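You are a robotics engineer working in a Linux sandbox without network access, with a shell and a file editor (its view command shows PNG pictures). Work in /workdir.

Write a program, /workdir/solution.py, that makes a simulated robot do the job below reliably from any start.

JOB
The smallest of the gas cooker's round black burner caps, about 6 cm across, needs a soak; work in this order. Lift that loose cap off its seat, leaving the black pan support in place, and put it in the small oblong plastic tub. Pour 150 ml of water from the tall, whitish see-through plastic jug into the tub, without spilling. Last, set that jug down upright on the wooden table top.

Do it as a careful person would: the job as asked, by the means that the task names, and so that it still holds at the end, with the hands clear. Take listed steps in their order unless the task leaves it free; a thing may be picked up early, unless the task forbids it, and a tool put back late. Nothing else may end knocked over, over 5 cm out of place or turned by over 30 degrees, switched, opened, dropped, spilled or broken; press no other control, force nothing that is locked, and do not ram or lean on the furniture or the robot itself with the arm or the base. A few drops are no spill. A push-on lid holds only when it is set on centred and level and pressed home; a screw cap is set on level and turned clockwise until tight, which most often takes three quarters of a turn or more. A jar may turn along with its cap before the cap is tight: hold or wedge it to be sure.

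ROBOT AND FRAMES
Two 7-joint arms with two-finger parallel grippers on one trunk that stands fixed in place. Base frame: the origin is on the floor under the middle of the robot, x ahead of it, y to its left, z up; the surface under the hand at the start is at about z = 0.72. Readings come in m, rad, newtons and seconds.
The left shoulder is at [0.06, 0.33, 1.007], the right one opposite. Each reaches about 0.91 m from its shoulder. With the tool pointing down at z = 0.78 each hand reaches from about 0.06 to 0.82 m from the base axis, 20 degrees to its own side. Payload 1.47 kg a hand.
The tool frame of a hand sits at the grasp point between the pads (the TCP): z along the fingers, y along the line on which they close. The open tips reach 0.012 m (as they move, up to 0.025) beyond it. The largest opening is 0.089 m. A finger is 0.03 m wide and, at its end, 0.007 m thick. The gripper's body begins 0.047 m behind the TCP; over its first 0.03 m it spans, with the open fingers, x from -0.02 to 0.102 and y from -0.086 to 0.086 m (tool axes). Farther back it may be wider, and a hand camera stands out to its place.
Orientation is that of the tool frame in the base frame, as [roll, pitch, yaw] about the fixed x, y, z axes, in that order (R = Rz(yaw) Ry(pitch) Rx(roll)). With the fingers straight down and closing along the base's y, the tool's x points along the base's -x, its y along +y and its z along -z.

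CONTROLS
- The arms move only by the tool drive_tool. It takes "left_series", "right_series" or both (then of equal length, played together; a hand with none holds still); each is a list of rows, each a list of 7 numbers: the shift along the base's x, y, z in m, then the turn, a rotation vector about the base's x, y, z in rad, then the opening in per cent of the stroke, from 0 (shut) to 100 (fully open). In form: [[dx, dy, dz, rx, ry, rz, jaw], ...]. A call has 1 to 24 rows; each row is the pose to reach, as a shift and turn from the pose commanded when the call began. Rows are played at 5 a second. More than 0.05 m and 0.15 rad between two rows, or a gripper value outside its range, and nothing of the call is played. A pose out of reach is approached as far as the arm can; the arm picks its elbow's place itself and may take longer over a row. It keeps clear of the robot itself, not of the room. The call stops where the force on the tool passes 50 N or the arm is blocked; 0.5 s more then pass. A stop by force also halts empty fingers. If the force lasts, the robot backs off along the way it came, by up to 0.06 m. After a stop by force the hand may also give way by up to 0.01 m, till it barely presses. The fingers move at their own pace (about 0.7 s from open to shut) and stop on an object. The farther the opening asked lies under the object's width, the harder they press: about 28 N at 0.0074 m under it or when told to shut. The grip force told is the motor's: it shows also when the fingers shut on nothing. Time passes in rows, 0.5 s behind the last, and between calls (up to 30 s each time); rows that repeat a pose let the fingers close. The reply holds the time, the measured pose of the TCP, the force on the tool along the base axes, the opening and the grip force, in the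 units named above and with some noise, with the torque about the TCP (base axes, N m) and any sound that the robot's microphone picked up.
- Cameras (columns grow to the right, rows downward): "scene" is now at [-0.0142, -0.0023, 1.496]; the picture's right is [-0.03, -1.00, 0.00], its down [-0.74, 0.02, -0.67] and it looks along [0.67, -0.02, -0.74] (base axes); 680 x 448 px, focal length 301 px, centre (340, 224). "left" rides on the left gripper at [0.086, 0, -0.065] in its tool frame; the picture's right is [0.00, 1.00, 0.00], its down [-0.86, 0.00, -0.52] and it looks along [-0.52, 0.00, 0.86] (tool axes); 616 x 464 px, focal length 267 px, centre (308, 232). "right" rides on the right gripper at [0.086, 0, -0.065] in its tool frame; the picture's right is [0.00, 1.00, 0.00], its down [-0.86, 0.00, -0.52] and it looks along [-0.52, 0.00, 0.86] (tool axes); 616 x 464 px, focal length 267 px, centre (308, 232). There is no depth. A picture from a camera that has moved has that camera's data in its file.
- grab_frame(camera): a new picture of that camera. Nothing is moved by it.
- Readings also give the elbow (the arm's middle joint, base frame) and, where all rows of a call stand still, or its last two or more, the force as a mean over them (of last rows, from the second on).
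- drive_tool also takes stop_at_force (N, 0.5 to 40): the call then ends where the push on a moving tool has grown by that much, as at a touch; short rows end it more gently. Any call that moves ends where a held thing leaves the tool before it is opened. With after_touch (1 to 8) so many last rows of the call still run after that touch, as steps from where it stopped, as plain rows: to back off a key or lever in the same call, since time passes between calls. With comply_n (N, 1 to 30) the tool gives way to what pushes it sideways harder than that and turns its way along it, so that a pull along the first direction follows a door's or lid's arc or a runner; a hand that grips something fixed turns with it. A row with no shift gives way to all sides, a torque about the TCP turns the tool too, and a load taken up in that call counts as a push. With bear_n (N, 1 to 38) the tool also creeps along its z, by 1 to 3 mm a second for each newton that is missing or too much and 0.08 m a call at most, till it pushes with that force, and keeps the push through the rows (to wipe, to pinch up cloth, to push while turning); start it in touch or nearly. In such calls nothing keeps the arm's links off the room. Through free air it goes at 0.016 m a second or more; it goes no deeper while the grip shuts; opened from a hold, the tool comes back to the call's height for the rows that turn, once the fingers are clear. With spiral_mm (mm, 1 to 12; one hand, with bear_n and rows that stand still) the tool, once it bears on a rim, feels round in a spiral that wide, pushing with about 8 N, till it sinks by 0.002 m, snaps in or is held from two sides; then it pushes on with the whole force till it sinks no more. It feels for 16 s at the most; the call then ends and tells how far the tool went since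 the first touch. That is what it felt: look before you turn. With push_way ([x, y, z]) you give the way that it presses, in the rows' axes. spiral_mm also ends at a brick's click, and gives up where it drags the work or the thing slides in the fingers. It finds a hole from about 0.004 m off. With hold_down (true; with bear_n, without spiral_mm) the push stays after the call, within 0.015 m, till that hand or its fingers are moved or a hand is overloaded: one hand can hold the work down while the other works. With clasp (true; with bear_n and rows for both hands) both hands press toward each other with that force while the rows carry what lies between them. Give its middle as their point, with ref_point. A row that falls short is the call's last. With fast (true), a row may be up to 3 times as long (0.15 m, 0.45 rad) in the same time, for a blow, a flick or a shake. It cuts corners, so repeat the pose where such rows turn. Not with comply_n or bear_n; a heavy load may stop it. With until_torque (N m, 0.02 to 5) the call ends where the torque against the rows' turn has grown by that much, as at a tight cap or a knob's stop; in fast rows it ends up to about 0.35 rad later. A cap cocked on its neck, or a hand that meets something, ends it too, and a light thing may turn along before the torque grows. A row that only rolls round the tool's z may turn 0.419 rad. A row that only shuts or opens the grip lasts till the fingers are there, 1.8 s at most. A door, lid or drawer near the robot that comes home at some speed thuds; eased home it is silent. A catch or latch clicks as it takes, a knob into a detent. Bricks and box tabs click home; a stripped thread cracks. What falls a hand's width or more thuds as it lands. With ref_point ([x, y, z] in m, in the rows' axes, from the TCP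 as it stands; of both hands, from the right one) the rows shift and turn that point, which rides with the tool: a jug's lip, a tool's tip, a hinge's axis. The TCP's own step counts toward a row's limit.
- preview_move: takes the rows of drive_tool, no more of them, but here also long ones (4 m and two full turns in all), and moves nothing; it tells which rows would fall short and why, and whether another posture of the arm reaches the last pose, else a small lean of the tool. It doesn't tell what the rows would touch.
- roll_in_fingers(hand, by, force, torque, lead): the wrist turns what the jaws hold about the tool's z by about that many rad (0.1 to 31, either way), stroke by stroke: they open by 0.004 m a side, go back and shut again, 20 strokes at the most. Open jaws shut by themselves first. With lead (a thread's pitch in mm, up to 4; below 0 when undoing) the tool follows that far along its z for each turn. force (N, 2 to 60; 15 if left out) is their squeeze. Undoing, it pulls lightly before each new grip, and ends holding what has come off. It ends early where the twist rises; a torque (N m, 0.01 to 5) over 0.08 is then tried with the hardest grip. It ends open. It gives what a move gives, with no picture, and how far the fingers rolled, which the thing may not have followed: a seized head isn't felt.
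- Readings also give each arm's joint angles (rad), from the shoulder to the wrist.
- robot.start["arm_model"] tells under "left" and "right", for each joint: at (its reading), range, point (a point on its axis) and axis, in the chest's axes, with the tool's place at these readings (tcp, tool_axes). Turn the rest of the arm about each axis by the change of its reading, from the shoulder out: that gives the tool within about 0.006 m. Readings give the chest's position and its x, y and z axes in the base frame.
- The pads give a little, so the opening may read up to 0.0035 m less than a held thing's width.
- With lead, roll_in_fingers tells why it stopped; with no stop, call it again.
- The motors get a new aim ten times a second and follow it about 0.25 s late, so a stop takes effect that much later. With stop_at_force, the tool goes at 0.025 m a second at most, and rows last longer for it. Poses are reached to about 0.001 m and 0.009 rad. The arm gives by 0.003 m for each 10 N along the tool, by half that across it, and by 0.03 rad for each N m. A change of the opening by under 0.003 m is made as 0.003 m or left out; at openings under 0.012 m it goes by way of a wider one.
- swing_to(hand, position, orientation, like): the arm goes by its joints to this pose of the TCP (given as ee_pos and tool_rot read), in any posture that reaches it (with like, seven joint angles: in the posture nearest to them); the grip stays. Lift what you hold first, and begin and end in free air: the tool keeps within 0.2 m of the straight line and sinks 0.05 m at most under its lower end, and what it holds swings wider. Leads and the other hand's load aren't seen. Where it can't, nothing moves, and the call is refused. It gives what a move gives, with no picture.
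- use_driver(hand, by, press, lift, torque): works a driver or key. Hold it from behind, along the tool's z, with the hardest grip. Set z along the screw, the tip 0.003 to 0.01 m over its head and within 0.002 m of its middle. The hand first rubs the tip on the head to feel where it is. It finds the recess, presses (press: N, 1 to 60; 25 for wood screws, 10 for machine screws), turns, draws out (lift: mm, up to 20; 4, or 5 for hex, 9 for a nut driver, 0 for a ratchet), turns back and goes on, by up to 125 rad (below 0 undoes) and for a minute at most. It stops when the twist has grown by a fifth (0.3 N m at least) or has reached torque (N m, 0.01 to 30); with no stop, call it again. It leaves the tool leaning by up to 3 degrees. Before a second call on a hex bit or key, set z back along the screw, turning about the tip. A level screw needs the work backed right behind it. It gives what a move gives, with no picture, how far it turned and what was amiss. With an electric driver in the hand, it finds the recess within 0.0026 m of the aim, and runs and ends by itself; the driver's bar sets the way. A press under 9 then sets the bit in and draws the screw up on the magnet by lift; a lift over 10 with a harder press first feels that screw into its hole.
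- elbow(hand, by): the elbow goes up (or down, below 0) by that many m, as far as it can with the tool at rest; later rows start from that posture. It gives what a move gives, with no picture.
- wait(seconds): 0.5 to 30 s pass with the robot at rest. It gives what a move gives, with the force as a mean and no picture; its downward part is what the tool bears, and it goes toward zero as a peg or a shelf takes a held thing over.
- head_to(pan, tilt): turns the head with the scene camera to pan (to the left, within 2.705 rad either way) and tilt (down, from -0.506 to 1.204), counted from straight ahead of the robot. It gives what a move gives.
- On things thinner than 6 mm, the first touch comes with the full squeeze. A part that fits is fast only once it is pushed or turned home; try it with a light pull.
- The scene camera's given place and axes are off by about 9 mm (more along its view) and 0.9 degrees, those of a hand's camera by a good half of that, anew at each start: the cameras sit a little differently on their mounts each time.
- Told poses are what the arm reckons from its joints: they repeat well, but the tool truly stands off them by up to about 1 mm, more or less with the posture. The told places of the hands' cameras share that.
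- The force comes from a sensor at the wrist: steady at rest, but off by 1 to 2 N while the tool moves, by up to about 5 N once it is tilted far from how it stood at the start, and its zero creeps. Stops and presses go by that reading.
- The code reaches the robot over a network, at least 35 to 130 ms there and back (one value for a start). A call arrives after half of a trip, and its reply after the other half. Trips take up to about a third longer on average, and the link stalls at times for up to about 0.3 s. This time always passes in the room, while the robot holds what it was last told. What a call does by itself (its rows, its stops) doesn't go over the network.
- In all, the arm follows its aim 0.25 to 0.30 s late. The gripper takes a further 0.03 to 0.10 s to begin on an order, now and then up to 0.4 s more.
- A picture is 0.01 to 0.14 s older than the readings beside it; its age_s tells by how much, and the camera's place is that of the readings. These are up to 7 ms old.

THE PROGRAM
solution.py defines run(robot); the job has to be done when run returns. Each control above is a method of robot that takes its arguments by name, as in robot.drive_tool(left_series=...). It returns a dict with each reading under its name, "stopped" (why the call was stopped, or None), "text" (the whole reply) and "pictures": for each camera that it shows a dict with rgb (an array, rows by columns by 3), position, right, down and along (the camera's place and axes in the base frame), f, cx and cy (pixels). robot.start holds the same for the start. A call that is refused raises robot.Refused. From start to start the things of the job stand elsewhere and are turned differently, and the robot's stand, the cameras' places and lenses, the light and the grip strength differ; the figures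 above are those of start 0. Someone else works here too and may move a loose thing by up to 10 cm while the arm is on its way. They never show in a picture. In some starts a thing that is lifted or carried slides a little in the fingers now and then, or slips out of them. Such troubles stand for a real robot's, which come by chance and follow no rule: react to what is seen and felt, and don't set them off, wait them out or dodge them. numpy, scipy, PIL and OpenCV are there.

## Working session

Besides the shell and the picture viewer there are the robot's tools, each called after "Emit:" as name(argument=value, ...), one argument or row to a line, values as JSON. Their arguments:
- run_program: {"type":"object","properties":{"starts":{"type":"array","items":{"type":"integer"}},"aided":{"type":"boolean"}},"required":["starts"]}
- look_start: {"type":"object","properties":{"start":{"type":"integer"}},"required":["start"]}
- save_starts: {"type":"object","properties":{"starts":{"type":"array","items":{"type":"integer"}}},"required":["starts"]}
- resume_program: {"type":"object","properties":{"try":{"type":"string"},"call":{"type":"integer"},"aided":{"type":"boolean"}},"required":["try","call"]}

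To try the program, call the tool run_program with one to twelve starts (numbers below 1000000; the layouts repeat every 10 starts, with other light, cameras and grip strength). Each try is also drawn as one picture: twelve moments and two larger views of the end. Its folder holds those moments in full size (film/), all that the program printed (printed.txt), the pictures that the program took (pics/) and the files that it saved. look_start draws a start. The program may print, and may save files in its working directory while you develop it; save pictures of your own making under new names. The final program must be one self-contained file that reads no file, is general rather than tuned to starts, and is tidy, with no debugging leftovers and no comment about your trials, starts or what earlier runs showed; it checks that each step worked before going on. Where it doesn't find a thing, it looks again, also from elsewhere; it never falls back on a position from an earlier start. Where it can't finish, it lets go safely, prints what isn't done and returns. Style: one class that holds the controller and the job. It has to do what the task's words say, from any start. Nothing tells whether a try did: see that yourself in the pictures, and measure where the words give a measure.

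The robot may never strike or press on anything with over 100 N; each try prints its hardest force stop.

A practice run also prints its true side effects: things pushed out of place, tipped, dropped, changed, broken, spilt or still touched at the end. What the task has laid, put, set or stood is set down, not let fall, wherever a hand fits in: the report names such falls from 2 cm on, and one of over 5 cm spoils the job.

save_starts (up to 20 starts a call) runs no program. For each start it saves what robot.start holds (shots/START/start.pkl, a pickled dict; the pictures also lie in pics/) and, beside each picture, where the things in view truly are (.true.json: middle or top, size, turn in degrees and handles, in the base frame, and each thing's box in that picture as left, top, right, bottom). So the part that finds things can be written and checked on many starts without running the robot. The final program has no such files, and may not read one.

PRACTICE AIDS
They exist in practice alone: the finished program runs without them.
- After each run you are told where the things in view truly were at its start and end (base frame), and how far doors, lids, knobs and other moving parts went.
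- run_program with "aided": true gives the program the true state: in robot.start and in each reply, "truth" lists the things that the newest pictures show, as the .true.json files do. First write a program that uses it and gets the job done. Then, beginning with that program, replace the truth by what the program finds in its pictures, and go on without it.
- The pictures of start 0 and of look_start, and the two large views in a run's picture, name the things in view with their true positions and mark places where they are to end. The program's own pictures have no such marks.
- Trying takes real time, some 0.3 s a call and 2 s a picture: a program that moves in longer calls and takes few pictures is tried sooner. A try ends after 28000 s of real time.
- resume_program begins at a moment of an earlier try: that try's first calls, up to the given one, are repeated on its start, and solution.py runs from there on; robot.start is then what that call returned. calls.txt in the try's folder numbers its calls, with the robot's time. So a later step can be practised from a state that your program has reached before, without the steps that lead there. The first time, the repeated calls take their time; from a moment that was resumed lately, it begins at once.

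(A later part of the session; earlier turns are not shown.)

```bash
cd /workdir; sed -n 1,330p dev/core.py
```

```text
"""Puts the cooker's smallest burner cap in the tub, pours 150 ml on it and stands the jug on the table.

Things are located by fitting their known shapes to the edges in the pictures. The water is measured
by its line inside the jug, before and after each pour; the wrist's force sensor is the cross-check.
Lengths are in m, angles in rad, volumes in ml, and poses are 4 x 4 matrices in the base frame.
"""
from contextlib import suppress

import cv2
import numpy as np
from scipy.spatial.transform import Rotation

UP = np.array([0.0, 0.0, 1.0])


# ---------------------------------------------------------------------------------------- geometry

def wrap(angle, period=2 * np.pi):
    return (angle + period / 2) % period - period / 2


def turn(vector):
    return Rotation.from_rotvec(np.array(vector, float)).as_matrix()


def turn_of(axes):
    return Rotation.from_matrix(axes).as_rotvec()


def pose(place=(0, 0, 0), axes=np.eye(3)):
    m = np.eye(4)
    m[:3, :3], m[:3, 3] = axes, place
    return m


def upright(place, yaw=0.0, tilt=0.0):
    """The pose of a thing that faces along yaw and is tipped forward by tilt."""
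    return pose(place, turn([0, 0, yaw]) @ turn([0, tilt, 0]))


def yaw_of(m):
    return float(np.arctan2(-m[0, 1], m[1, 1]))


def tilt_of(m):
    return float(np.arctan2(-m[2, 0], m[2, 2]))


def raised(m, by):
    return pose(by * UP) @ m


def at_height(m, z):
    return raised(m, z - m[2, 3])


def apart(a, b):
    """The level distance between two poses."""
    return float(np.linalg.norm(a[:2, 3] - b[:2, 3]))


def moved(m, points):
    return np.asarray(points, float) @ m[:3, :3].T + m[:3, 3]


def between(a, b, step, angle):
    """Poses that lead from a to b in steps no longer than those given."""
    shift, spin = b[:3, 3] - a[:3, 3], turn_of(b[:3, :3] @ a[:3, :3].T)
    n = int(max(np.linalg.norm(shift) / step, np.linalg.norm(spin) / angle)) + 1
    return [pose(a[:3, 3] + shift * k / n, turn(spin * k / n) @ a[:3, :3]) for k in range(1, n + 1)]


def ring(radius, z, n=48):
    a = np.linspace(0, 2 * np.pi, n, endpoint=False)
    return np.c_[radius * np.cos(a), radius * np.sin(a), np.full(n, z)]


def rod(a, b, radius):
    ball = np.vstack([ring(radius, 0, 12), ring(0.7 * radius, 0.7 * radius, 6), ring(0.7 * radius, -0.7 * radius, 6)])
    return np.vstack([ball + a, ball + b])


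def box(xs, ys, zs):
    return np.stack(np.meshgrid(xs, ys, zs, indexing="ij"), -1).reshape(-1, 3).astype(float)


def grid(reach, step):
    return box(*(np.arange(-round(r / step), round(r / step) + 1) * step for r in reach))


def oblong(half_x, half_y, corner, z):
    arc = ring(corner, z, 24)
    return arc + np.sign(arc + [1e-9, 1e-9, 0]) * [half_x - corner, half_y - corner, 0]


# ------------------------------------------------------------------------------------------ shapes
# A shape is a list of convex parts, the colour channel in which it stands out, and whether it is
# lighter (1) or darker (-1) than its surroundings. Its origin is the middle of its underside.

JUG_TAPER = 0.0436


def jug_radius(z):
    return 0.05255 + JUG_TAPER * z


def jug_parts():
    """Body, spout (along x) and the handle, which is open at its lower end."""
    body = np.vstack([ring(0.0495, 0.002, 72)] + [ring(jug_radius(z), z, 72) for z in (0.006, 0.212)])
    spout = np.vstack([box([0.081], [-0.002, 0.002], [0.212]), box([0.046], [-0.041, 0.041], [0.212]),
                       [[0.0605, 0, 0.186]]])
    outer = [(-0.1049, 0.0528), (-0.1087, 0.168), (-0.1067, 0.1785), (-0.101, 0.187), (-0.0925, 0.1925),
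             (-0.0824, 0.1948), (-0.058, 0.1948)]
    inner = [(-0.0945, 0.0528), (-0.0982, 0.168), (-0.097, 0.174), (-0.0935, 0.1795), (-0.0885, 0.183),
             (-0.0824, 0.1845), (-0.058, 0.1845)]
    cuts = [np.vstack([box([x], [-0.00875, 0.00875], [z]) for x, z in pair]) for pair in zip(outer, inner)]
    return [body, spout] + [np.vstack(pair) for pair in zip(cuts, cuts[1:])]


def finger_advance(opening):
    """How much farther the fingers reach than when they are wide open."""
    return float(np.sqrt(0.055 ** 2 - (opening / 2 - 0.009) ** 2) - 0.042)


def finger_boxes(opening, sizes):
    """Boxes on both fingers in the tool frame, each given by half width, span from the pad, span in z."""
    return [box([-x, x], side * (opening / 2 + np.array(ys)), np.array(zs) + finger_advance(opening))
            for side in (-1, 1) for x, ys, zs in sizes]


FINGER = [(0.01355, (0, 0.0009), (-0.026, 0.0115)), (0.016, (0.0009, 0.00715), (-0.028, 0.0108)),
          (0.00765, (0.0009, 0.0143), (-0.028, 0.0018))]
FINGER_WITH_LINKS = [(0.0175, (-0.001, 0.0105), (-0.05, 0.0135)), (0.017, (0, 0.019), (-0.06, -0.025)),
                     (0.013, (0.005, 0.058), (-0.07, -0.046))]
HAND_OUTLINE = np.vstack([oblong(0.04, 0.086, 0.02, 0), box([0.07, 0.105], [-0.025, 0.025], [0])])

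CAP_RADIUS, TUB_HEIGHT, TUB_FLOOR = 0.0322, 0.042, 0.003
CAP = dict(parts=[np.vstack([ring(CAP_RADIUS, 0.002), ring(CAP_RADIUS - 0.001, 0.008), ring(0.017, 0.011)])],
           name="cap", channel="red", polarity=-1)
TUB = dict(parts=[np.vstack([oblong(0.0606, 0.088, 0.0236, TUB_HEIGHT), oblong(0.0606, 0.088, 0.0236, 0.040),
                             oblong(0.045, 0.071, 0.0166, 0.001)])], name="tub", channel="blue", polarity=1)
JUG = dict(parts=jug_parts(), name="jug", channel="blue", polarity=1)
JUG_BODY, JUG_HANDLE = dict(JUG, parts=JUG["parts"][:1]), dict(JUG, parts=JUG["parts"][2:])
JUG_SKIN = np.vstack([ring(jug_radius(z), z, 24) for z in np.linspace(0, 0.212, 22)] + JUG["parts"][1:])
JUG_LIP = np.array([0.081, 0.0, 0.212])
HANDLE_WIDTH = 0.0156               # as the shut fingers read it
JUG_CREST = (0.0567, 0.190)         # x and z of the ridge that the water crosses into the spout
HANDLE_GRIP = pose([-0.102, 0.008, 0.153], np.array([[0, -1, 0], [0, 0, -1], [1, 0, 0]]))

# The pan support, measured from the small burner's seat: four prongs, and a frame with a rounded corner.
PRONGS = [((-0.051, -0.012), (-0.095, -0.012)), ((0.051, -0.012), (0.137, -0.012)),
          ((0, 0.04), (0, 0.123)), ((0, -0.063), (0, -0.113))]
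FRAME = [(-0.095, 0.123), (-0.095, -0.014), (-0.088, -0.051), (-0.069, -0.082), (-0.036, -0.105), (0, -0.113),
         (0.137, -0.113), (0.137, 0.123)]
BARS = np.array([[(*a, 0.019), (*b, 0.019)] for a, b in PRONGS]
                + [[(*a, 0), (*b, 0)] for a, b in zip(FRAME, FRAME[1:] + FRAME[:1])])
BAR_RADIUS = 0.005
KNOB_TIPS, COOKER_SIDES = -0.148, (-0.13, 0.39)     # the cooker's outline, along x and y from the same seat
SUPPORT = dict(parts=[rod(a, b, BAR_RADIUS) for a, b in BARS], name="pan support", channel="red", polarity=-1)


def toward_roomy_gap(x, y):
    """The next place on the way round the burner, under the prongs, to where fingers fit beside the cap."""
    bearing = (np.arctan2(y, x) + 0.2) % (2 * np.pi) - 0.2
    bearing += np.clip(2.31 - bearing, -0.7, 0.7)
    return 0.074 * np.array([np.cos(bearing), np.sin(bearing), 0])


def water(tilt, x, z):
    """What the tipped jug holds when the surface passes through its point (x, 0, z)."""
    layers = np.arange(0.0031, 0.212, 0.0002)
    radius = jug_radius(layers) - 0.002
    edge = np.clip((x + (layers - z) / np.tan(max(tilt, 0.005))) / radius, -1, 1)
    return float((radius ** 2 * (np.arccos(edge) - edge * np.sqrt(1 - edge ** 2))).sum() * 0.0002 * 1e6)


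TILTS = np.radians(np.arange(5.0, 90.0, 0.5))
CAPACITIES = np.array([water(tilt, *JUG_CREST) for tilt in TILTS])


def capacity(tilt):
    return float(np.interp(tilt, TILTS, CAPACITIES))


def brim_tilt(volume):
    """The tilt at which this much water is about to run out."""
    return float(np.interp(-volume, -CAPACITIES, TILTS))


# ------------------------------------------------------------------------------------------ vision

def camera_pose(picture):
    axes = np.column_stack([picture[k] for k in ("right", "down", "along")])
    return pose(picture["position"], Rotation.from_matrix(axes).as_matrix())


def project(view, points):
    q = (np.asarray(points, float) - view["pose"][:3, 3]) @ view["pose"][:3, :3]
    return q[..., :2] / np.maximum(q[..., 2:], 1e-3) * view["f"] + view["centre"]


def sample(image, uv):
    """The picture at the pixels uv, an array of rows by columns by 2; zero outside it."""
    return cv2.remap(image, np.clip(uv, -9, 9999).astype(np.float32), None, cv2.INTER_LINEAR)


def paint(view, image, points, value):
    """Fills what the hull of the points covers in the picture."""
    if ((points - view["pose"][:3, 3]) @ view["pose"][:3, 2]).max() > 0:
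        hull = cv2.convexHull(np.clip(project(view, points), -5000, 5000).astype(np.int32))
        cv2.fillConvexPoly(image, hull, value)


def outline(view, shape, at, spacing):
    """Points on the silhouette of a shape, in its own frame, and their outward normals in the picture."""
    hulls = []
    for part in shape["parts"]:
        uv = project(view, moved(at, part))
        order = cv2.convexHull(uv.astype(np.float32), returnPoints=False)[:, 0]
        hulls.append((part[order], uv[order], np.roll(uv[order], -1, 0) - uv[order]))
    points, normals = [], []
    for k, (corners, _, sides) in enumerate(hulls):
        length = np.linalg.norm(sides, axis=1) + 1e-9
        ends = np.cumsum(length)
        along = np.linspace(0, ends[-1], int(min(ends[-1] / spacing, 1200)) + 4, endpoint=False)
        i = np.searchsorted(ends, along, side="right")
        share = ((along - ends[i]) / length[i] + 1)[:, None]
        p = corners[i] * (1 - share) + corners[(i + 1) % len(corners)] * share
        n = sides[i, ::-1] * [1, -1] / length[i, None]
        beyond = project(view, moved(at, p)) + n
        bare = np.ones(len(p), bool)
        for _, uv, edges in hulls[:k] + hulls[k + 1:]:
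            out = edges[:, ::-1] * [1, -1]
            bare &= (beyond @ out.T > (uv * out).sum(1)).any(1)
        points.append(p[bare])
        normals.append(n[bare])
    return np.vstack(points), np.vstack(normals)


def contrast(view, shape, at, shifts=np.zeros((1, 3)), gap=0.003):
    """For each shift of a shape: how well its outline parts light from dark, from -1 to 1."""
    pixels = max(1.5, gap * view["f"] / np.linalg.norm(at[:3, 3] - view["pose"][:3, 3]))
    p, n = outline(view, shape, at, 1.5 * pixels)
    uv = project(view, moved(at, p) + shifts[:, None])
    image = view[shape["channel"]]
    step = (sample(image, uv - pixels * n) - sample(image, uv + pixels * n)) * shape["polarity"]
    return (np.clip(step / 40, -1, 1) * sample(view["clear"], uv)).mean(1)


def search(view, shape, guesses, reach, step):
    """The pose with the best contrast on a grid round the guesses, the nearer of equals, and that contrast."""
    for shifts, gap in ((grid(reach, step), 0.7 * step), (grid(np.minimum(reach, step), step / 3), 0.35 * step)):
        scores = np.array([contrast(view, shape, at, shifts, gap) for at in guesses])
        i, k = np.unravel_index(np.argmax(scores - 0.2 * np.linalg.norm(shifts, axis=1)), scores.shape)
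        guesses = [pose(shifts[k]) @ guesses[i]]
    return guesses[0], float(scores[i, k])


def find_edges(image, uv, normals, reach, polarity):
    """The offset along each normal to the best edge within reach, and that edge's strength."""
    steps = np.arange(-reach - 1.0, reach + 1.01, 0.5)
    line = uv[:, None] + steps[:, None] * normals[:, None]
    tangent = (normals[:, ::-1] * [1, -1])[:, None]
    profile = sum(sample(image, line + k * tangent) for k in (-1.5, 0, 1.5)) / 3
    slope = (profile[:, :-2] - profile[:, 2:]) * polarity
    peak = (slope[:, 1:-1] >= slope[:, :-2]) & (slope[:, 1:-1] >= slope[:, 2:])
    merit = np.sqrt(np.maximum(slope[:, 1:-1], 0)) * peak * np.exp(-0.5 * (steps[2:-2] / reach) ** 2)
    k = merit.argmax(1) + 1
    a, b, c = (slope[np.arange(len(uv)), k + d] for d in (-1, 0, 1))
    fine = np.clip(0.5 * (a - c) / np.minimum(a - 2 * b + c, -1e-6), -0.5, 0.5)
    return steps[k + 1] + 0.5 * fine, np.where(merit.max(1) > 0, b, 0)


def fit(view, shape, guess, spread, pivot=(0, 0, 0), reach=8.0):
    """Moves a shape until its outline lies on edges. Gives its pose and the share that does.

    spread tells how far the guess may be off, along and about the shape's axes through the pivot.
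    """
    def placed(x):
        axes = turn(x[3:] * spread[3:])
        return guess @ pose(x[:3] * spread[:3] + pivot - axes @ pivot, axes)

    x = np.zeros(6)
    for pixels in np.maximum(np.round(np.geomspace(reach, 1.5, 8)), 2):
        at = placed(x)
        p, n = outline(view, shape, at, 3.0)
        uv = project(view, moved(at, p))
        seen = sample(view["clear"], uv[None])[0] > 0.99
        if seen.sum() <= 10:
            return guess, 0.0
        p, n, uv = p[seen], n[seen], uv[seen]
        nudged = [project(view, moved(placed(x + 0.01 * e), p)) for e in np.eye(6)]
        rate = ((nudged - uv) * n).sum(2).T * 100
        offset, strength = find_edges(view[shape["channel"]], uv, n, pixels, shape["polarity"])
        trust = np.clip((strength - 1.5) / 6, 0, 1) / (0.5 * pixels) ** 2
        step = np.zeros(6)
        for scale in (1.0, 0.6, 0.4, 0.3, 0.3):
            weight = trust / (1 + ((offset - rate @ step) / (scale * pixels)) ** 2) ** 2
            step = np.linalg.solve(rate.T @ (rate * weight[:, None]) + np.eye(6), rate.T @ (weight * offset) - x)
        x += step
    on_edge = (np.abs(offset - rate @ step) < 1.0) & (strength > 3)
    return placed(x), float(on_edge.mean() * min(max(seen.mean() / 0.25, seen.sum() / 100), 1))


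def best_fit(view, shape, guesses, *arguments, **options):
    return max((fit(view, shape, guess, *arguments, **options) for guess in guesses), key=lambda result: result[1])


def water_in_view(view, jug, least, most):
    """The water in the jug, within the limits, by the thin dark line where it meets the far wall; or None.

    The white wall is often overexposed, so the darkest colour channel is used.
    """
    levels, inset, up = np.arange(-0.02, 0.16, 0.0002)[:, None], 0.0043, jug[2, :3]
    away = (jug[:3, 3] - view["pose"][:3, 3]) @ jug[:3, :3]
    angles = np.arctan2(away[1], away[0]) + np.linspace(-0.7, 1.4, 81)
    slope = -(up[0] * np.cos(angles) + up[1] * np.sin(angles)) / up[2]
    z = (levels + (jug_radius(0) - inset) * slope) / (1 - JUG_TAPER * slope)
    radius = jug_radius(z) - inset
    uv = project(view, moved(jug, np.stack([radius * np.cos(angles), radius * np.sin(angles), z], -1)))
    grey = view["rgb"].min(2)
    strip = sample(grey, uv)
    wall = cv2.erode(np.float32(grey > 0.8 * np.percentile(strip, 80)), np.ones((9, 9), np.uint8), borderValue=0)
    clear = (cv2.erode(sample(wall, uv), np.ones((21, 1), np.uint8)) > 0.99) & (z > 0.005)
    dip = cv2.GaussianBlur(strip, (1, 41), 8) - cv2.GaussianBlur(strip, (1, 11), 2)
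    score = (np.clip(dip, -1, 3) * clear).sum(1) / np.maximum(clear.sum(1), 30)
    volumes = np.array([water(np.arccos(up[2]), 0.0, level) for level in levels[:, 0]])
    score[(volumes < least) | (volumes > most)] = 0
    return float(volumes[score.argmax()]) if score.max() > 0.4 else None
```

```bash
cd /workdir; sed -n 330,800p dev/core.py
```

```text
# ----------------------------------------------------------------------------------------- the job

TABLE = 0.72                        # nominal heights; wherever it matters, the hands go by touch
HOB, SEAT, FRAME_TOP, PRONG_TOP = TABLE + np.array([0.086, 0.105, 0.111, 0.13])
HEAD = (0.1, 0.92)                  # pan and tilt that show the whole worktop
WORKTOP = np.array([0.5, 0.15, 0.0])
SCENE_DOUBT = np.array([0.03, 0.03, 0.03, 0.02, 0.02, 0.15])    # how far off a pose may seem to that camera
CELL = 0.005
CELLS = box(np.arange(0.1, 0.8, CELL), np.arange(-0.6, 0.9, CELL), [TABLE]).reshape(140, 300, 3)

HANDS = ("left", "right")
SHOULDER = {"left": np.array([0.06, 0.33, 1.007]), "right": np.array([0.06, -0.33, 1.007])}
REACH_DOWN = 0.705                  # from the shoulder, with the tool pointing straight down
ALL_ROUND = np.radians(np.arange(-180, 180, 10))
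FINGERS_DOWN = np.diag([1.0, -1.0, -1.0])
CAP_YAW = -np.pi / 4                # the fingers close between the prongs, the hand's flat side to the jug
ASIDE = upright([0.46, 0.50, 0.87], 0.2, 0.15)  # where the jug waits while the right hand works near it
PARK = {"left": ASIDE @ HANDLE_GRIP, "right": pose([0.36, -0.36, 1.03], turn([0, 0, -np.pi / 2]) @ FINGERS_DOWN)}
PARK_POSTURE = {"left": [0.95, -1.1, -1.7, 2.05, 0.35, 1.6, -1.7], "right": [-0.3, -0.6, 0.15, 2.4, 0.1, 1.35, 1.35]}
OPEN, ROUND_CAP, CLOSE_TO_CAP, ROUND_HANDLE, SHUT = 100.0, 92.0, 83.0, 35.0, 0.0
STROKE = 0.0889

WANTED = 150.0
CARRY_TILT, READ_TILT = np.radians([8.0, 35.0])
FLOW_TIME = 2.7                     # s in which the water above the crest falls to 1 / e
EMPTY_JUG = 175.0                   # its weight in ml of water


class CapSoaker:
    """The controller and the job."""

    def __init__(self, robot):
        self.robot = robot
        self.state = robot.start
        self.troubles = (RuntimeError, robot.Refused)
        self.jaw = {"left": OPEN, "right": OPEN}
        pictures = robot.start["pictures"]
        self.told_mount = {hand: np.linalg.inv(self.tool(hand)) @ camera_pose(pictures[hand]) for hand in HANDS}
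        self.mount = dict(self.told_mount, scene=np.eye(4))
        self.brightest = {hand: self.view(hand, pictures[hand])["red"] for hand in HANDS}
        self.tub = self.jug = self.cap = None
        self.burner = None          # the cap's seat, turned like the pan support
        self.room_map = None        # over the table's cells: the signed distance to what is not bare wood
        self.table_red = None       # over the same cells: how light they were at first
        self.cap_hand = None        # the hand that holds the cap
        self.cap_fell = False       # whether it has just slipped out of that hand
        self.slid_from = []         # the places from which the fingertips have tried to slide it
        self.jug_in_hand = None     # the jug's pose in the left tool's frame while it is held
        self.unladen = None         # the left wrist's reading without it
        self.volume = None          # what the jug held at the last reading
        self.expected = None        # what it should hold now, by the flow law
        self.tare = None            # what the wrist bears besides the water during a reading
        self.tipped = False         # whether the jug has yet been tipped far enough to pour
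        self.poured = 0.0
        self.crest_error = 0.0      # rad by which the jug pours later than its shape suggests

    def run(self):
        steps = [("looking over the table", self.survey),
                 ("putting the cap in the tub", self.cap_into_tub),
                 ("pouring 150 ml into the tub", self.pour),
                 ("standing the jug on the table", self.finish)]
        for k, (name, step) in enumerate(steps):
            if not self.attempt(name, step):
                for release in (self.put_cap_down, self.stand_jug, self.clear_view):
                    self.attempt("letting go", release, tries=3)
                print("Not done: " + "; ".join(name for name, _ in steps[k:]) + ".")
                return
        print(f"Done: the cap soaks in {self.poured:.0f} ml and the jug stands on the table.")

    def attempt(self, name, step, tries=15):
        """Runs a step until it works. Each step begins by looking at how things stand."""
        for _ in range(tries):
            try:
                step()
                return True
            except self.troubles as trouble:
                print(f"Trouble in {name}: {trouble}")
        return False

    # ------------------------------------------------------------------------------------ moving

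    def call(self, control, **arguments):
        self.state = getattr(self.robot, control)(**arguments)
        return self.state

    def tool(self, hand):
        axes = Rotation.from_euler("xyz", self.state[hand + "_tool_rot"]).as_matrix()
        return pose(self.state[hand + "_ee_pos"], axes)

    def opening(self, hand):
        return float(np.clip(self.state[hand + "_opening"], 0, STROKE))

    def load(self):
        """The weight on the left hand at rest, in ml of water, including the sensor's offset."""
        return -self.call("wait", seconds=1.5)["left_mean force"][2] * 1000 / 9.81

    def rows(self, hand, start, poses):
        return [[*map(float, m[:3, 3] - start[:3, 3]), *map(float, turn_of(m[:3, :3] @ start[:3, :3].T)),
                 self.jaw[hand]] for m in poses]

    def play(self, hand, poses, **options):
        """Drives through poses, one a row. Gives the reason if the arm was stopped."""
        start = self.tool(hand)
        size = int(np.ceil(len(poses) / np.ceil(len(poses) / 18)))
        for k in range(0, len(poses), size):
            part = poses[k:k + size]
            if self.call("drive_tool", **{hand + "_series": self.rows(hand, start, part)}, **options)["stopped"]:
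                return self.state["stopped"]
            start = part[-1]
        return None

    def path(self, hand, targets, step, angle):
        poses = [self.tool(hand)]
        for target in targets:
            poses += between(poses[-1], target, step, angle)
        return poses[1:]

    def move(self, hand, *targets, step=0.04, angle=0.13):
        """Goes through free air by way of the targets, and checks that the last one was reached."""
        for _ in range(2):
            stopped = self.play(hand, self.path(hand, targets, step, angle) + [targets[-1]])
            if stopped:
                raise RuntimeError(f"the {hand} arm was stopped: {stopped}")
            miss = np.linalg.inv(self.tool(hand)) @ targets[-1]
            if np.linalg.norm(miss[:3, 3]) < 0.006 and np.linalg.norm(turn_of(miss[:3, :3])) < 0.04:
                return
            targets = targets[-1:]
        raise RuntimeError(f"the {hand} hand fell short of its aim")

    def feel(self, hand, target, step=0.002, force=2.5):
        """Creeps toward a pose and tells whether something was touched on the way."""
        return self.play(hand, self.path(hand, [target], step, 0.02), stop_at_force=force) is not None

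    def grip(self, hand, jaw):
        self.jaw[hand] = jaw
        self.call("drive_tool", **{hand + "_series": [[0, 0, 0, 0, 0, 0, jaw]]})

    def roll_toward(self, hand, target):
        """Rolls the tool in place to face like the target, the way round that its last joint allows."""
        here = self.tool(hand)
        spin = Rotation.from_matrix(here[:3, :3].T @ target[:3, :3]).as_quat()
        joint = self.state[hand + "_joint angles"][6] * (1 if hand == "right" else -1)
        joint += wrap(self.bearing(hand, target) - self.bearing(hand, here))
        angle = wrap(2 * np.arctan2(spin[2], spin[3]))
        if abs(joint + angle) > 3.2:
            angle -= np.copysign(2 * np.pi, joint + angle)
        while abs(angle) > 0.3:
            part, here = np.clip(angle, -2.8, 2.8), self.tool(hand)
            stopped = self.play(hand, between(here, here @ pose(axes=turn([0, 0, part])), 1.0, 0.36))
            if stopped:
                raise RuntimeError(f"the {hand} wrist was stopped: {stopped}")
            angle -= part

    def reaches(self, hand, *targets):
        """Asks the arm whether it can go through these poses from where it is."""
        poses = self.path(hand, targets, 1.0, 1.0)
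        reply = self.robot.preview_move(**{hand + "_series": self.rows(hand, self.tool(hand), poses)})
        return "fall short" not in reply["text"]

    @staticmethod
    def bearing(hand, at):
        x, y, _ = at[:3, 3] - SHOULDER[hand]
        return float(np.arctan2(y, x))

    @staticmethod
    def stretch(hand, at):
        return apart(at, pose(SHOULDER[hand]))

    def from_above(self, hand, place, yaw):
        """The tool pose that points down at a place, leaning outward as little as the reach demands."""
        at = pose(place)
        lean = np.clip((self.stretch(hand, at) - REACH_DOWN) / 0.25, 0, 0.4)
        bearing = self.bearing(hand, at)
        leaning = turn(lean * np.array([np.sin(bearing), -np.cos(bearing), 0]))
        return pose(place, leaning @ turn([0, 0, yaw]) @ FINGERS_DOWN)

    def park(self, hand):
        """Takes an empty hand to where it hides nothing and its camera overlooks the table."""
        here, goal = self.tool(hand), PARK[hand]
        if np.allclose(here, goal, atol=0.02) and self.jaw[hand] == OPEN:
            return
        if here[2, 2] < -0.8:
            up = at_height(here, max(here[2, 3], SEAT + 0.07))
            back = pose([min(0.42 - up[0, 3], 0), 0, 0]) @ up
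            self.move(hand, up, back, pose([*goal[:2, 3], max(here[2, 3], goal[2, 3])], here[:3, :3]))
        else:
            self.move(hand, here @ pose([0, 0, -0.07]), goal)
        self.grip(hand, OPEN)
        orientation = Rotation.from_matrix(goal[:3, :3]).as_euler("xyz")
        self.call("swing_to", hand=hand, position=goal[:3, 3].tolist(), orientation=orientation.tolist(),
                  like=PARK_POSTURE[hand])

    # ----------------------------------------------------------------------------------- looking

    def view(self, camera, picture):
        rgb = cv2.GaussianBlur(np.asarray(picture["rgb"], np.float32), (0, 0), 0.7)
        clear = np.zeros(rgb.shape[:2], np.float32)
        clear[4:-4, 4:-4] = 1
        carrier = camera_pose(picture) if camera == "scene" else self.tool(camera)
        return dict(pose=carrier @ self.mount[camera], f=picture["f"],
                    centre=np.array([picture["cx"], picture["cy"]]) - 0.5,
                    rgb=rgb, red=rgb[..., 0].copy(), blue=rgb[..., 2].copy(), clear=clear)

    def picture(self, camera):
        return self.robot.grab_frame(camera=camera)["pictures"][camera]

    def look(self, camera):
        """A new view, in which the robot's own parts and what it holds are marked as hiding what lies behind."""
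        view, hiding = self.view(camera, self.picture(camera)), []
        for hand in HANDS:
            tool = self.tool(hand)
            if hand == camera:
                parts = finger_boxes(self.opening(hand), FINGER_WITH_LINKS) + [box([0, 0.03], [-0.09, 0.09], [-0.047])]
            else:
                parts = [box([-0.02, 0.03], [-0.07, 0.07], [-0.09, 0.01])]
                joints = [SHOULDER[hand], self.state[hand + "_elbow"], *moved(tool, [[0, 0, -0.27], [0, 0, -0.09]])]
                hiding += [rod(a, b, 0.06) for a, b in zip(joints, joints[1:])]
            hiding += [moved(tool, part) for part in parts + [ring(0.038, 0.011)] * (hand == self.cap_hand)]
        for points in hiding:
            paint(view, view["clear"], points, 0)
        return view

    def calibrate(self, hand):
        """Finds how a hand's camera sits on its mount from where it sees the open fingers.

        The brightest pixels of all its pictures so far show the fingers against a light background.
        """
        fingers = dict(parts=finger_boxes(self.opening(hand), FINGER), channel="red", polarity=-1)
        view, told = self.view(hand, self.picture(hand)), self.told_mount[hand]
        self.brightest[hand] = np.maximum(self.brightest[hand], view["red"])
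        view.update(pose=told, red=self.brightest[hand])
        guesses = [search(view, fingers, [pose(z * UP)], [0.022, 0.016, 0.004], 0.002)[0]
                   for z in np.linspace(-0.03, 0.03, 11)]
        spread = np.array([0.004] * 3 + [0.006] * 3)
        seen, share = best_fit(view, fingers, guesses, spread, told[:3, 3])
        if share < 0.5:
            self.move(hand, pose([0.04, 0, 0.03]) @ self.tool(hand) @ pose(axes=turn([0, 0, 0.4])))
            self.brightest[hand] = np.maximum(self.brightest[hand], self.view(hand, self.picture(hand))["red"])
            raise RuntimeError(f"the {hand} camera does not show the fingers clearly")
        self.mount[hand] = np.linalg.inv(seen) @ told

    def survey(self):
        """Clears the view, calibrates the cameras, and finds the tub, the bare table and the jug."""
        self.call("head_to", pan=HEAD[0], tilt=HEAD[1])
        for hand in HANDS:
            self.park(hand)
            self.calibrate(hand)
        self.mount["scene"] = np.eye(4)
        scene, rough = self.sight_tub()
        self.tub = self.refine_tub([self.look("left"), self.look("right")], rough, 0.09)
        if self.tub is None:
            raise RuntimeError("the hand cameras do not see the tub")
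        seeming = fit(scene, TUB, rough, SCENE_DOUBT, reach=6)[0]
        seen, known = moved(np.linalg.inv(scene["pose"]), [seeming[:3, 3], self.tub[:3, 3]])
        axes = turn(np.cross(seen, known) / (seen @ known))
        self.mount["scene"] = pose(known - axes @ seen, axes)
        self.map_table()
        self.jug = self.sight_jug()

    def overlook(self):
        self.call("head_to", pan=HEAD[0], tilt=HEAD[1])
        return self.look("scene")

    def sight(self, shape, guesses, reach):
        """Looks for a shape round the guesses with the scene camera, turning the head if need be."""
        for pan, tilt in ((None, None), (0.45, 0.85), (-0.25, 0.85), HEAD):
            if pan is not None:
                self.call("head_to", pan=pan, tilt=tilt)
            view, best, merit = self.look("scene"), None, 0.5
            for guess in guesses:
                near, _ = search(view, shape, [guess], [*reach, 0], 0.008 if shape is CAP else 0.012)
                found, share = fit(view, shape, near, SCENE_DOUBT, reach=6)
                sunk, ray = guess[2, 3] - found[2, 3], found[:3, 3] - view["pose"][:3, 3]
                score = share * contrast(view, shape, found)[0] - 3 * abs(sunk)
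                if score > merit:
                    best, merit = upright(found[:3, 3] + ray * sunk / ray[2], yaw_of(found)), score
            if best is not None:
                return view, best
        raise RuntimeError(f"the scene camera does not show the {shape['name']}")

    def sight_tub(self):
        return self.sight(TUB, [upright(WORKTOP + TABLE * UP, k * np.pi / 12) for k in range(12)], (0.33, 0.55))

    def refine_tub(self, views, guess, reach):
        """The tub's pose round a guess, or None. Of the views that agree with the clearest, near ones count most."""
        turned = [upright(guess[:3, 3], yaw_of(guess) + k * np.pi / 12) for k in range(-2, 3)]
        spread, found = np.array([0.01, 0.01, 0.005, 0.01, 0.01, 0.15]), []
        for view in views:
            near, _ = search(view, TUB, turned, [reach, reach, 0], 0.01)
            tub, share = best_fit(view, TUB, [near, guess], spread, reach=10)
            clarity, nearness = contrast(view, TUB, tub)[0], 1 / np.sum((tub - view["pose"])[:3, 3] ** 2)
            if share > 0.5 and (clarity > 0.3 or apart(tub, guess) < 0.015):
                found.append((clarity, nearness, at_height(tub, TABLE)))
        if not found:
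            return None
        best = max(found, key=lambda result: result[0])[2]
        weights, places = zip(*((nearness, tub[:3, 3]) for _, nearness, tub in found if apart(tub, best) < 0.025))
        return upright(np.average(places, 0, weights), yaw_of(best))

    def find_tub(self):
        """Looks for the tub anew and tells whether it still stands where it stood."""
        views = [self.look(camera) for camera in ("scene", self.cap_hand or "right")]
        if self.jug_in_hand is not None:
            for view in views:
                paint(view, view["clear"], moved(self.held_jug(), JUG["parts"][0]), 0)
        tub = self.refine_tub(views, self.tub, 0.13)
        if tub is None:
            tub = self.sight_tub()[1]
        still = apart(tub, self.tub) < 0.015 and abs(wrap(yaw_of(tub) - yaw_of(self.tub), np.pi)) < 0.12
        seen_from_near = apart(views[1]["pose"], tub) < 0.15
        if seen_from_near or not still:
            self.tub = tub
        return still

    def sight_jug(self):
        """The standing jug's rough pose. Its handle is taken to face the robot until a hand looks."""
        guesses = [pose(WORKTOP + z * UP) for z in (FRAME_TOP, TABLE)]
        return self.sight(JUG_BODY, guesses, (0.33, 0.55))[1]

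    def follow_jug(self):
        """Looks for the standing jug anew. While an arm hides it, the place where it was last seen holds."""
        if self.jug_in_hand is None:
            with suppress(RuntimeError):
                self.jug = self.sight_jug()

    def sight_cap(self):
        """The cap's rough pose. Once moved, it is a new dark patch on the table or else lies by its burner."""
        if self.burner is None:
            return self.sight(CAP, [at_height(self.jug, z) for z in (SEAT, TABLE)], (0.25, 0.25))[1]
        scene = self.overlook()
        uv = project(scene, CELLS)
        table = cv2.dilate(self.room_map, np.ones((17, 17), np.uint8)) > 0
        dark = table & (sample(scene["clear"], uv) > 0.5) & (sample(scene["red"], uv) < 0.55 * self.table_red)
        patch = cv2.GaussianBlur(np.float32(dark), (0, 0), 0.02 / CELL)
        cell = np.unravel_index(patch.argmax(), patch.shape)
        return pose([*CELLS[cell][:2], TABLE] if patch[cell] > 0.2 else self.burner[:3, 3])

    def map_table(self):
        """Marks the cells that have the colour of the wood in front of the robot, and those under the tub."""
        scene = self.overlook()
        uv = project(scene, CELLS)
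        self.table_red = sample(scene["red"] * scene["clear"], uv)
        colour = np.log(sample(cv2.medianBlur(scene["rgb"], 5), uv) + 8)
        clear = sample(scene["clear"], uv) > 0.5
        distance = np.linalg.norm(CELLS[..., :2] - self.tub[:2, 3], axis=-1)
        in_front = (np.abs(CELLS - [0.38, 0.15, TABLE]) < [0.12, 0.3, 1]).all(-1)
        tint = colour - np.median(colour[clear & in_front & (distance > 0.11)], 0)
        red, green, blue = np.moveaxis(tint, -1, 0)
        wood = clear & (np.abs(red - green) < 0.09) & (np.abs(blue - green) < 0.16) & (green > -0.6)
        under_tub = np.zeros_like(scene["clear"])
        paint(scene, under_tub, moved(self.tub, TUB["parts"][0] * [1.25, 1.2, 1]), 1)
        wood = cv2.medianBlur((wood | (sample(under_tub, uv) > 0.5)).astype(np.uint8), 5)
        wood[[0, -1]] = wood[:, [0, -1]] = 0
        wood = cv2.morphologyEx(wood, cv2.MORPH_OPEN, np.ones((9, 9), np.uint8))
        regions = cv2.connectedComponents(wood, connectivity=4)[1]
        table = regions == regions.flat[distance.argmin()]
        inside, outside = (cv2.distanceTransform(m.astype(np.uint8), cv2.DIST_L2, 5) for m in (table, ~table))
        self.room_map = (inside - outside) * CELL

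    def room(self, points):
        """The least distance from any of the points, seen from above, to what is not bare table."""
        return float(sample(self.room_map, (points[None, :, 1::-1] - CELLS[0, 0, 1::-1]) / CELL).min())

    def beyond_tub(self, points):
        """How far outside the tub's rim the points are, seen from above."""
        return (np.abs(moved(np.linalg.inv(self.tub), points)[..., :2]) - TUB["parts"][0].max(0)[:2]).max(-1)

    def bare_spot(self, near, radius):
        """The place on the table nearest to a wish with so much room, away from the job's loose things."""
        things = [(self.tub, 0.11)]
        if self.jug_in_hand is None:
            things.append((self.jug, 0.18))
        if self.cap is not None and self.cap_hand is None and not self.cap_over_tub():
            things.append((self.cap, 0.15))
        room = self.room_map
        for thing, margin in things:
            room = np.minimum(room, np.linalg.norm(CELLS[..., :2] - thing[:2, 3], axis=-1) - margin)
        cost = np.linalg.norm(CELLS[..., :2] - near, axis=-1) + 20 * np.maximum(radius - room, 0)
        cell = np.unravel_index(cost.argmin(), cost.shape)
        if room[cell] < 0.7 * radius:
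            raise RuntimeError("there is no free place on the table")
        return np.array([*CELLS[cell][:2], TABLE])

    # ----------------------------------------------------------------------------------- the cap

    def cap_into_tub(self):
        """Ends when the cap is seen in the tub. One that fell in is laid down anew, if the fingers fit round it."""
        for _ in range(3):
            if self.cap_hand and not self.holds_cap():
                self.cap_hand, self.cap_fell = None, True
            if self.cap_hand is None:
                self.clear_view()
                self.find_tub()
                if not self.cap_fell and self.cap_in_tub():
                    return
                self.cap, self.cap_fell = self.sight_cap(), False
                self.take_cap()
            self.deliver_cap()
        raise RuntimeError("the cap is not in the tub")

    def clear_view(self):
        self.park("right")
        if self.jug_in_hand is None:
            self.park("left")

    def holds_cap(self):
        return abs(self.opening(self.cap_hand) - 2 * CAP_RADIUS) < 0.008

    def cap_in_tub(self):
        """Whether the scene camera shows the cap on the tub's floor."""
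        view = self.look("scene")
        cap, score = search(view, CAP, [raised(self.tub, TUB_FLOOR)], [0.06, 0.06, 0], 0.006)
        x, y, _ = moved(np.linalg.inv(self.tub), cap[:3, 3])
        return score > 0.6 and abs(x) < 0.03 and abs(y) < 0.055

    def clear_jug_from(self, hand, poses, margin=0.025):
        """Lifts the jug aside, if the right hand would pass too near it on its way through the poses."""
        if hand == "right" and self.jug_in_hand is None:
            way = [m for a, b in zip(poses, poses[1:]) for m in between(a, b, 0.02, 0.3)]
            points = np.vstack([moved(m, HAND_OUTLINE) for m in way])[:, :2]
            body, handle = moved(self.jug, [[0, 0, 0], [-0.1, 0, 0]])[:, :2]
            if min(np.linalg.norm(points - body, axis=1).min() - 0.062,
                   np.linalg.norm(points - handle, axis=1).min() - 0.03) < margin:
                self.take_jug()
        if self.jug_in_hand is not None and apart(self.held_jug(), ASIDE) > 0.02:
            self.carry_jug(ASIDE)

    def take_cap(self):
        """Finds the cap from near, wherever it lies, grips it by its rim and lifts it clear of the cooker."""
        hand = "right"
        if self.on_table() and self.stretch("left", self.cap) < REACH_DOWN - 0.03 and apart(self.cap, self.jug) > 0.22:
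            if max(self.stretch("right", self.tub), self.stretch("right", self.cap)) > REACH_DOWN:
                hand = "left"
                self.put_jug_back()
                self.move(hand, self.from_above(hand, PARK[hand][:3, 3], -np.pi / 2))
        self.approach_cap(hand)
        for _ in range(20):
            before = self.cap
            self.hover(hand)
            self.refine_cap(self.look(hand), 0.05)
            if apart(self.cap, before) < 0.006:
                if self.grip_yaw(hand) is not None:
                    self.close_on_cap(hand)
                    return
                if self.cap_over_tub() and self.lies_flat():    # sliding it there would drag the tub along
                    break
                self.slide_cap(hand)
        raise RuntimeError("the fingers find no room round the cap")

    def on_table(self):
        return self.cap[2, 3] < HOB - 0.025

    def cap_over_tub(self):
        return self.beyond_tub(self.cap[:3, 3]) < 0

    def seated(self):
        return not self.on_table() and (self.burner is None or apart(self.cap, self.burner) < 0.012)

    def floor_height(self):
        """The height of what a dropped cap lies on."""
        return TABLE + TUB_FLOOR * self.cap_over_tub() if self.on_table() else HOB

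    def cap_top(self):
        """The highest that the cap can reach, if it leans on something."""
        return 2 * self.cap[2, 3] - self.floor_height() + 0.011

    def lies_flat(self):
        return self.cap[2, 3] < self.floor_height() + 0.007
```

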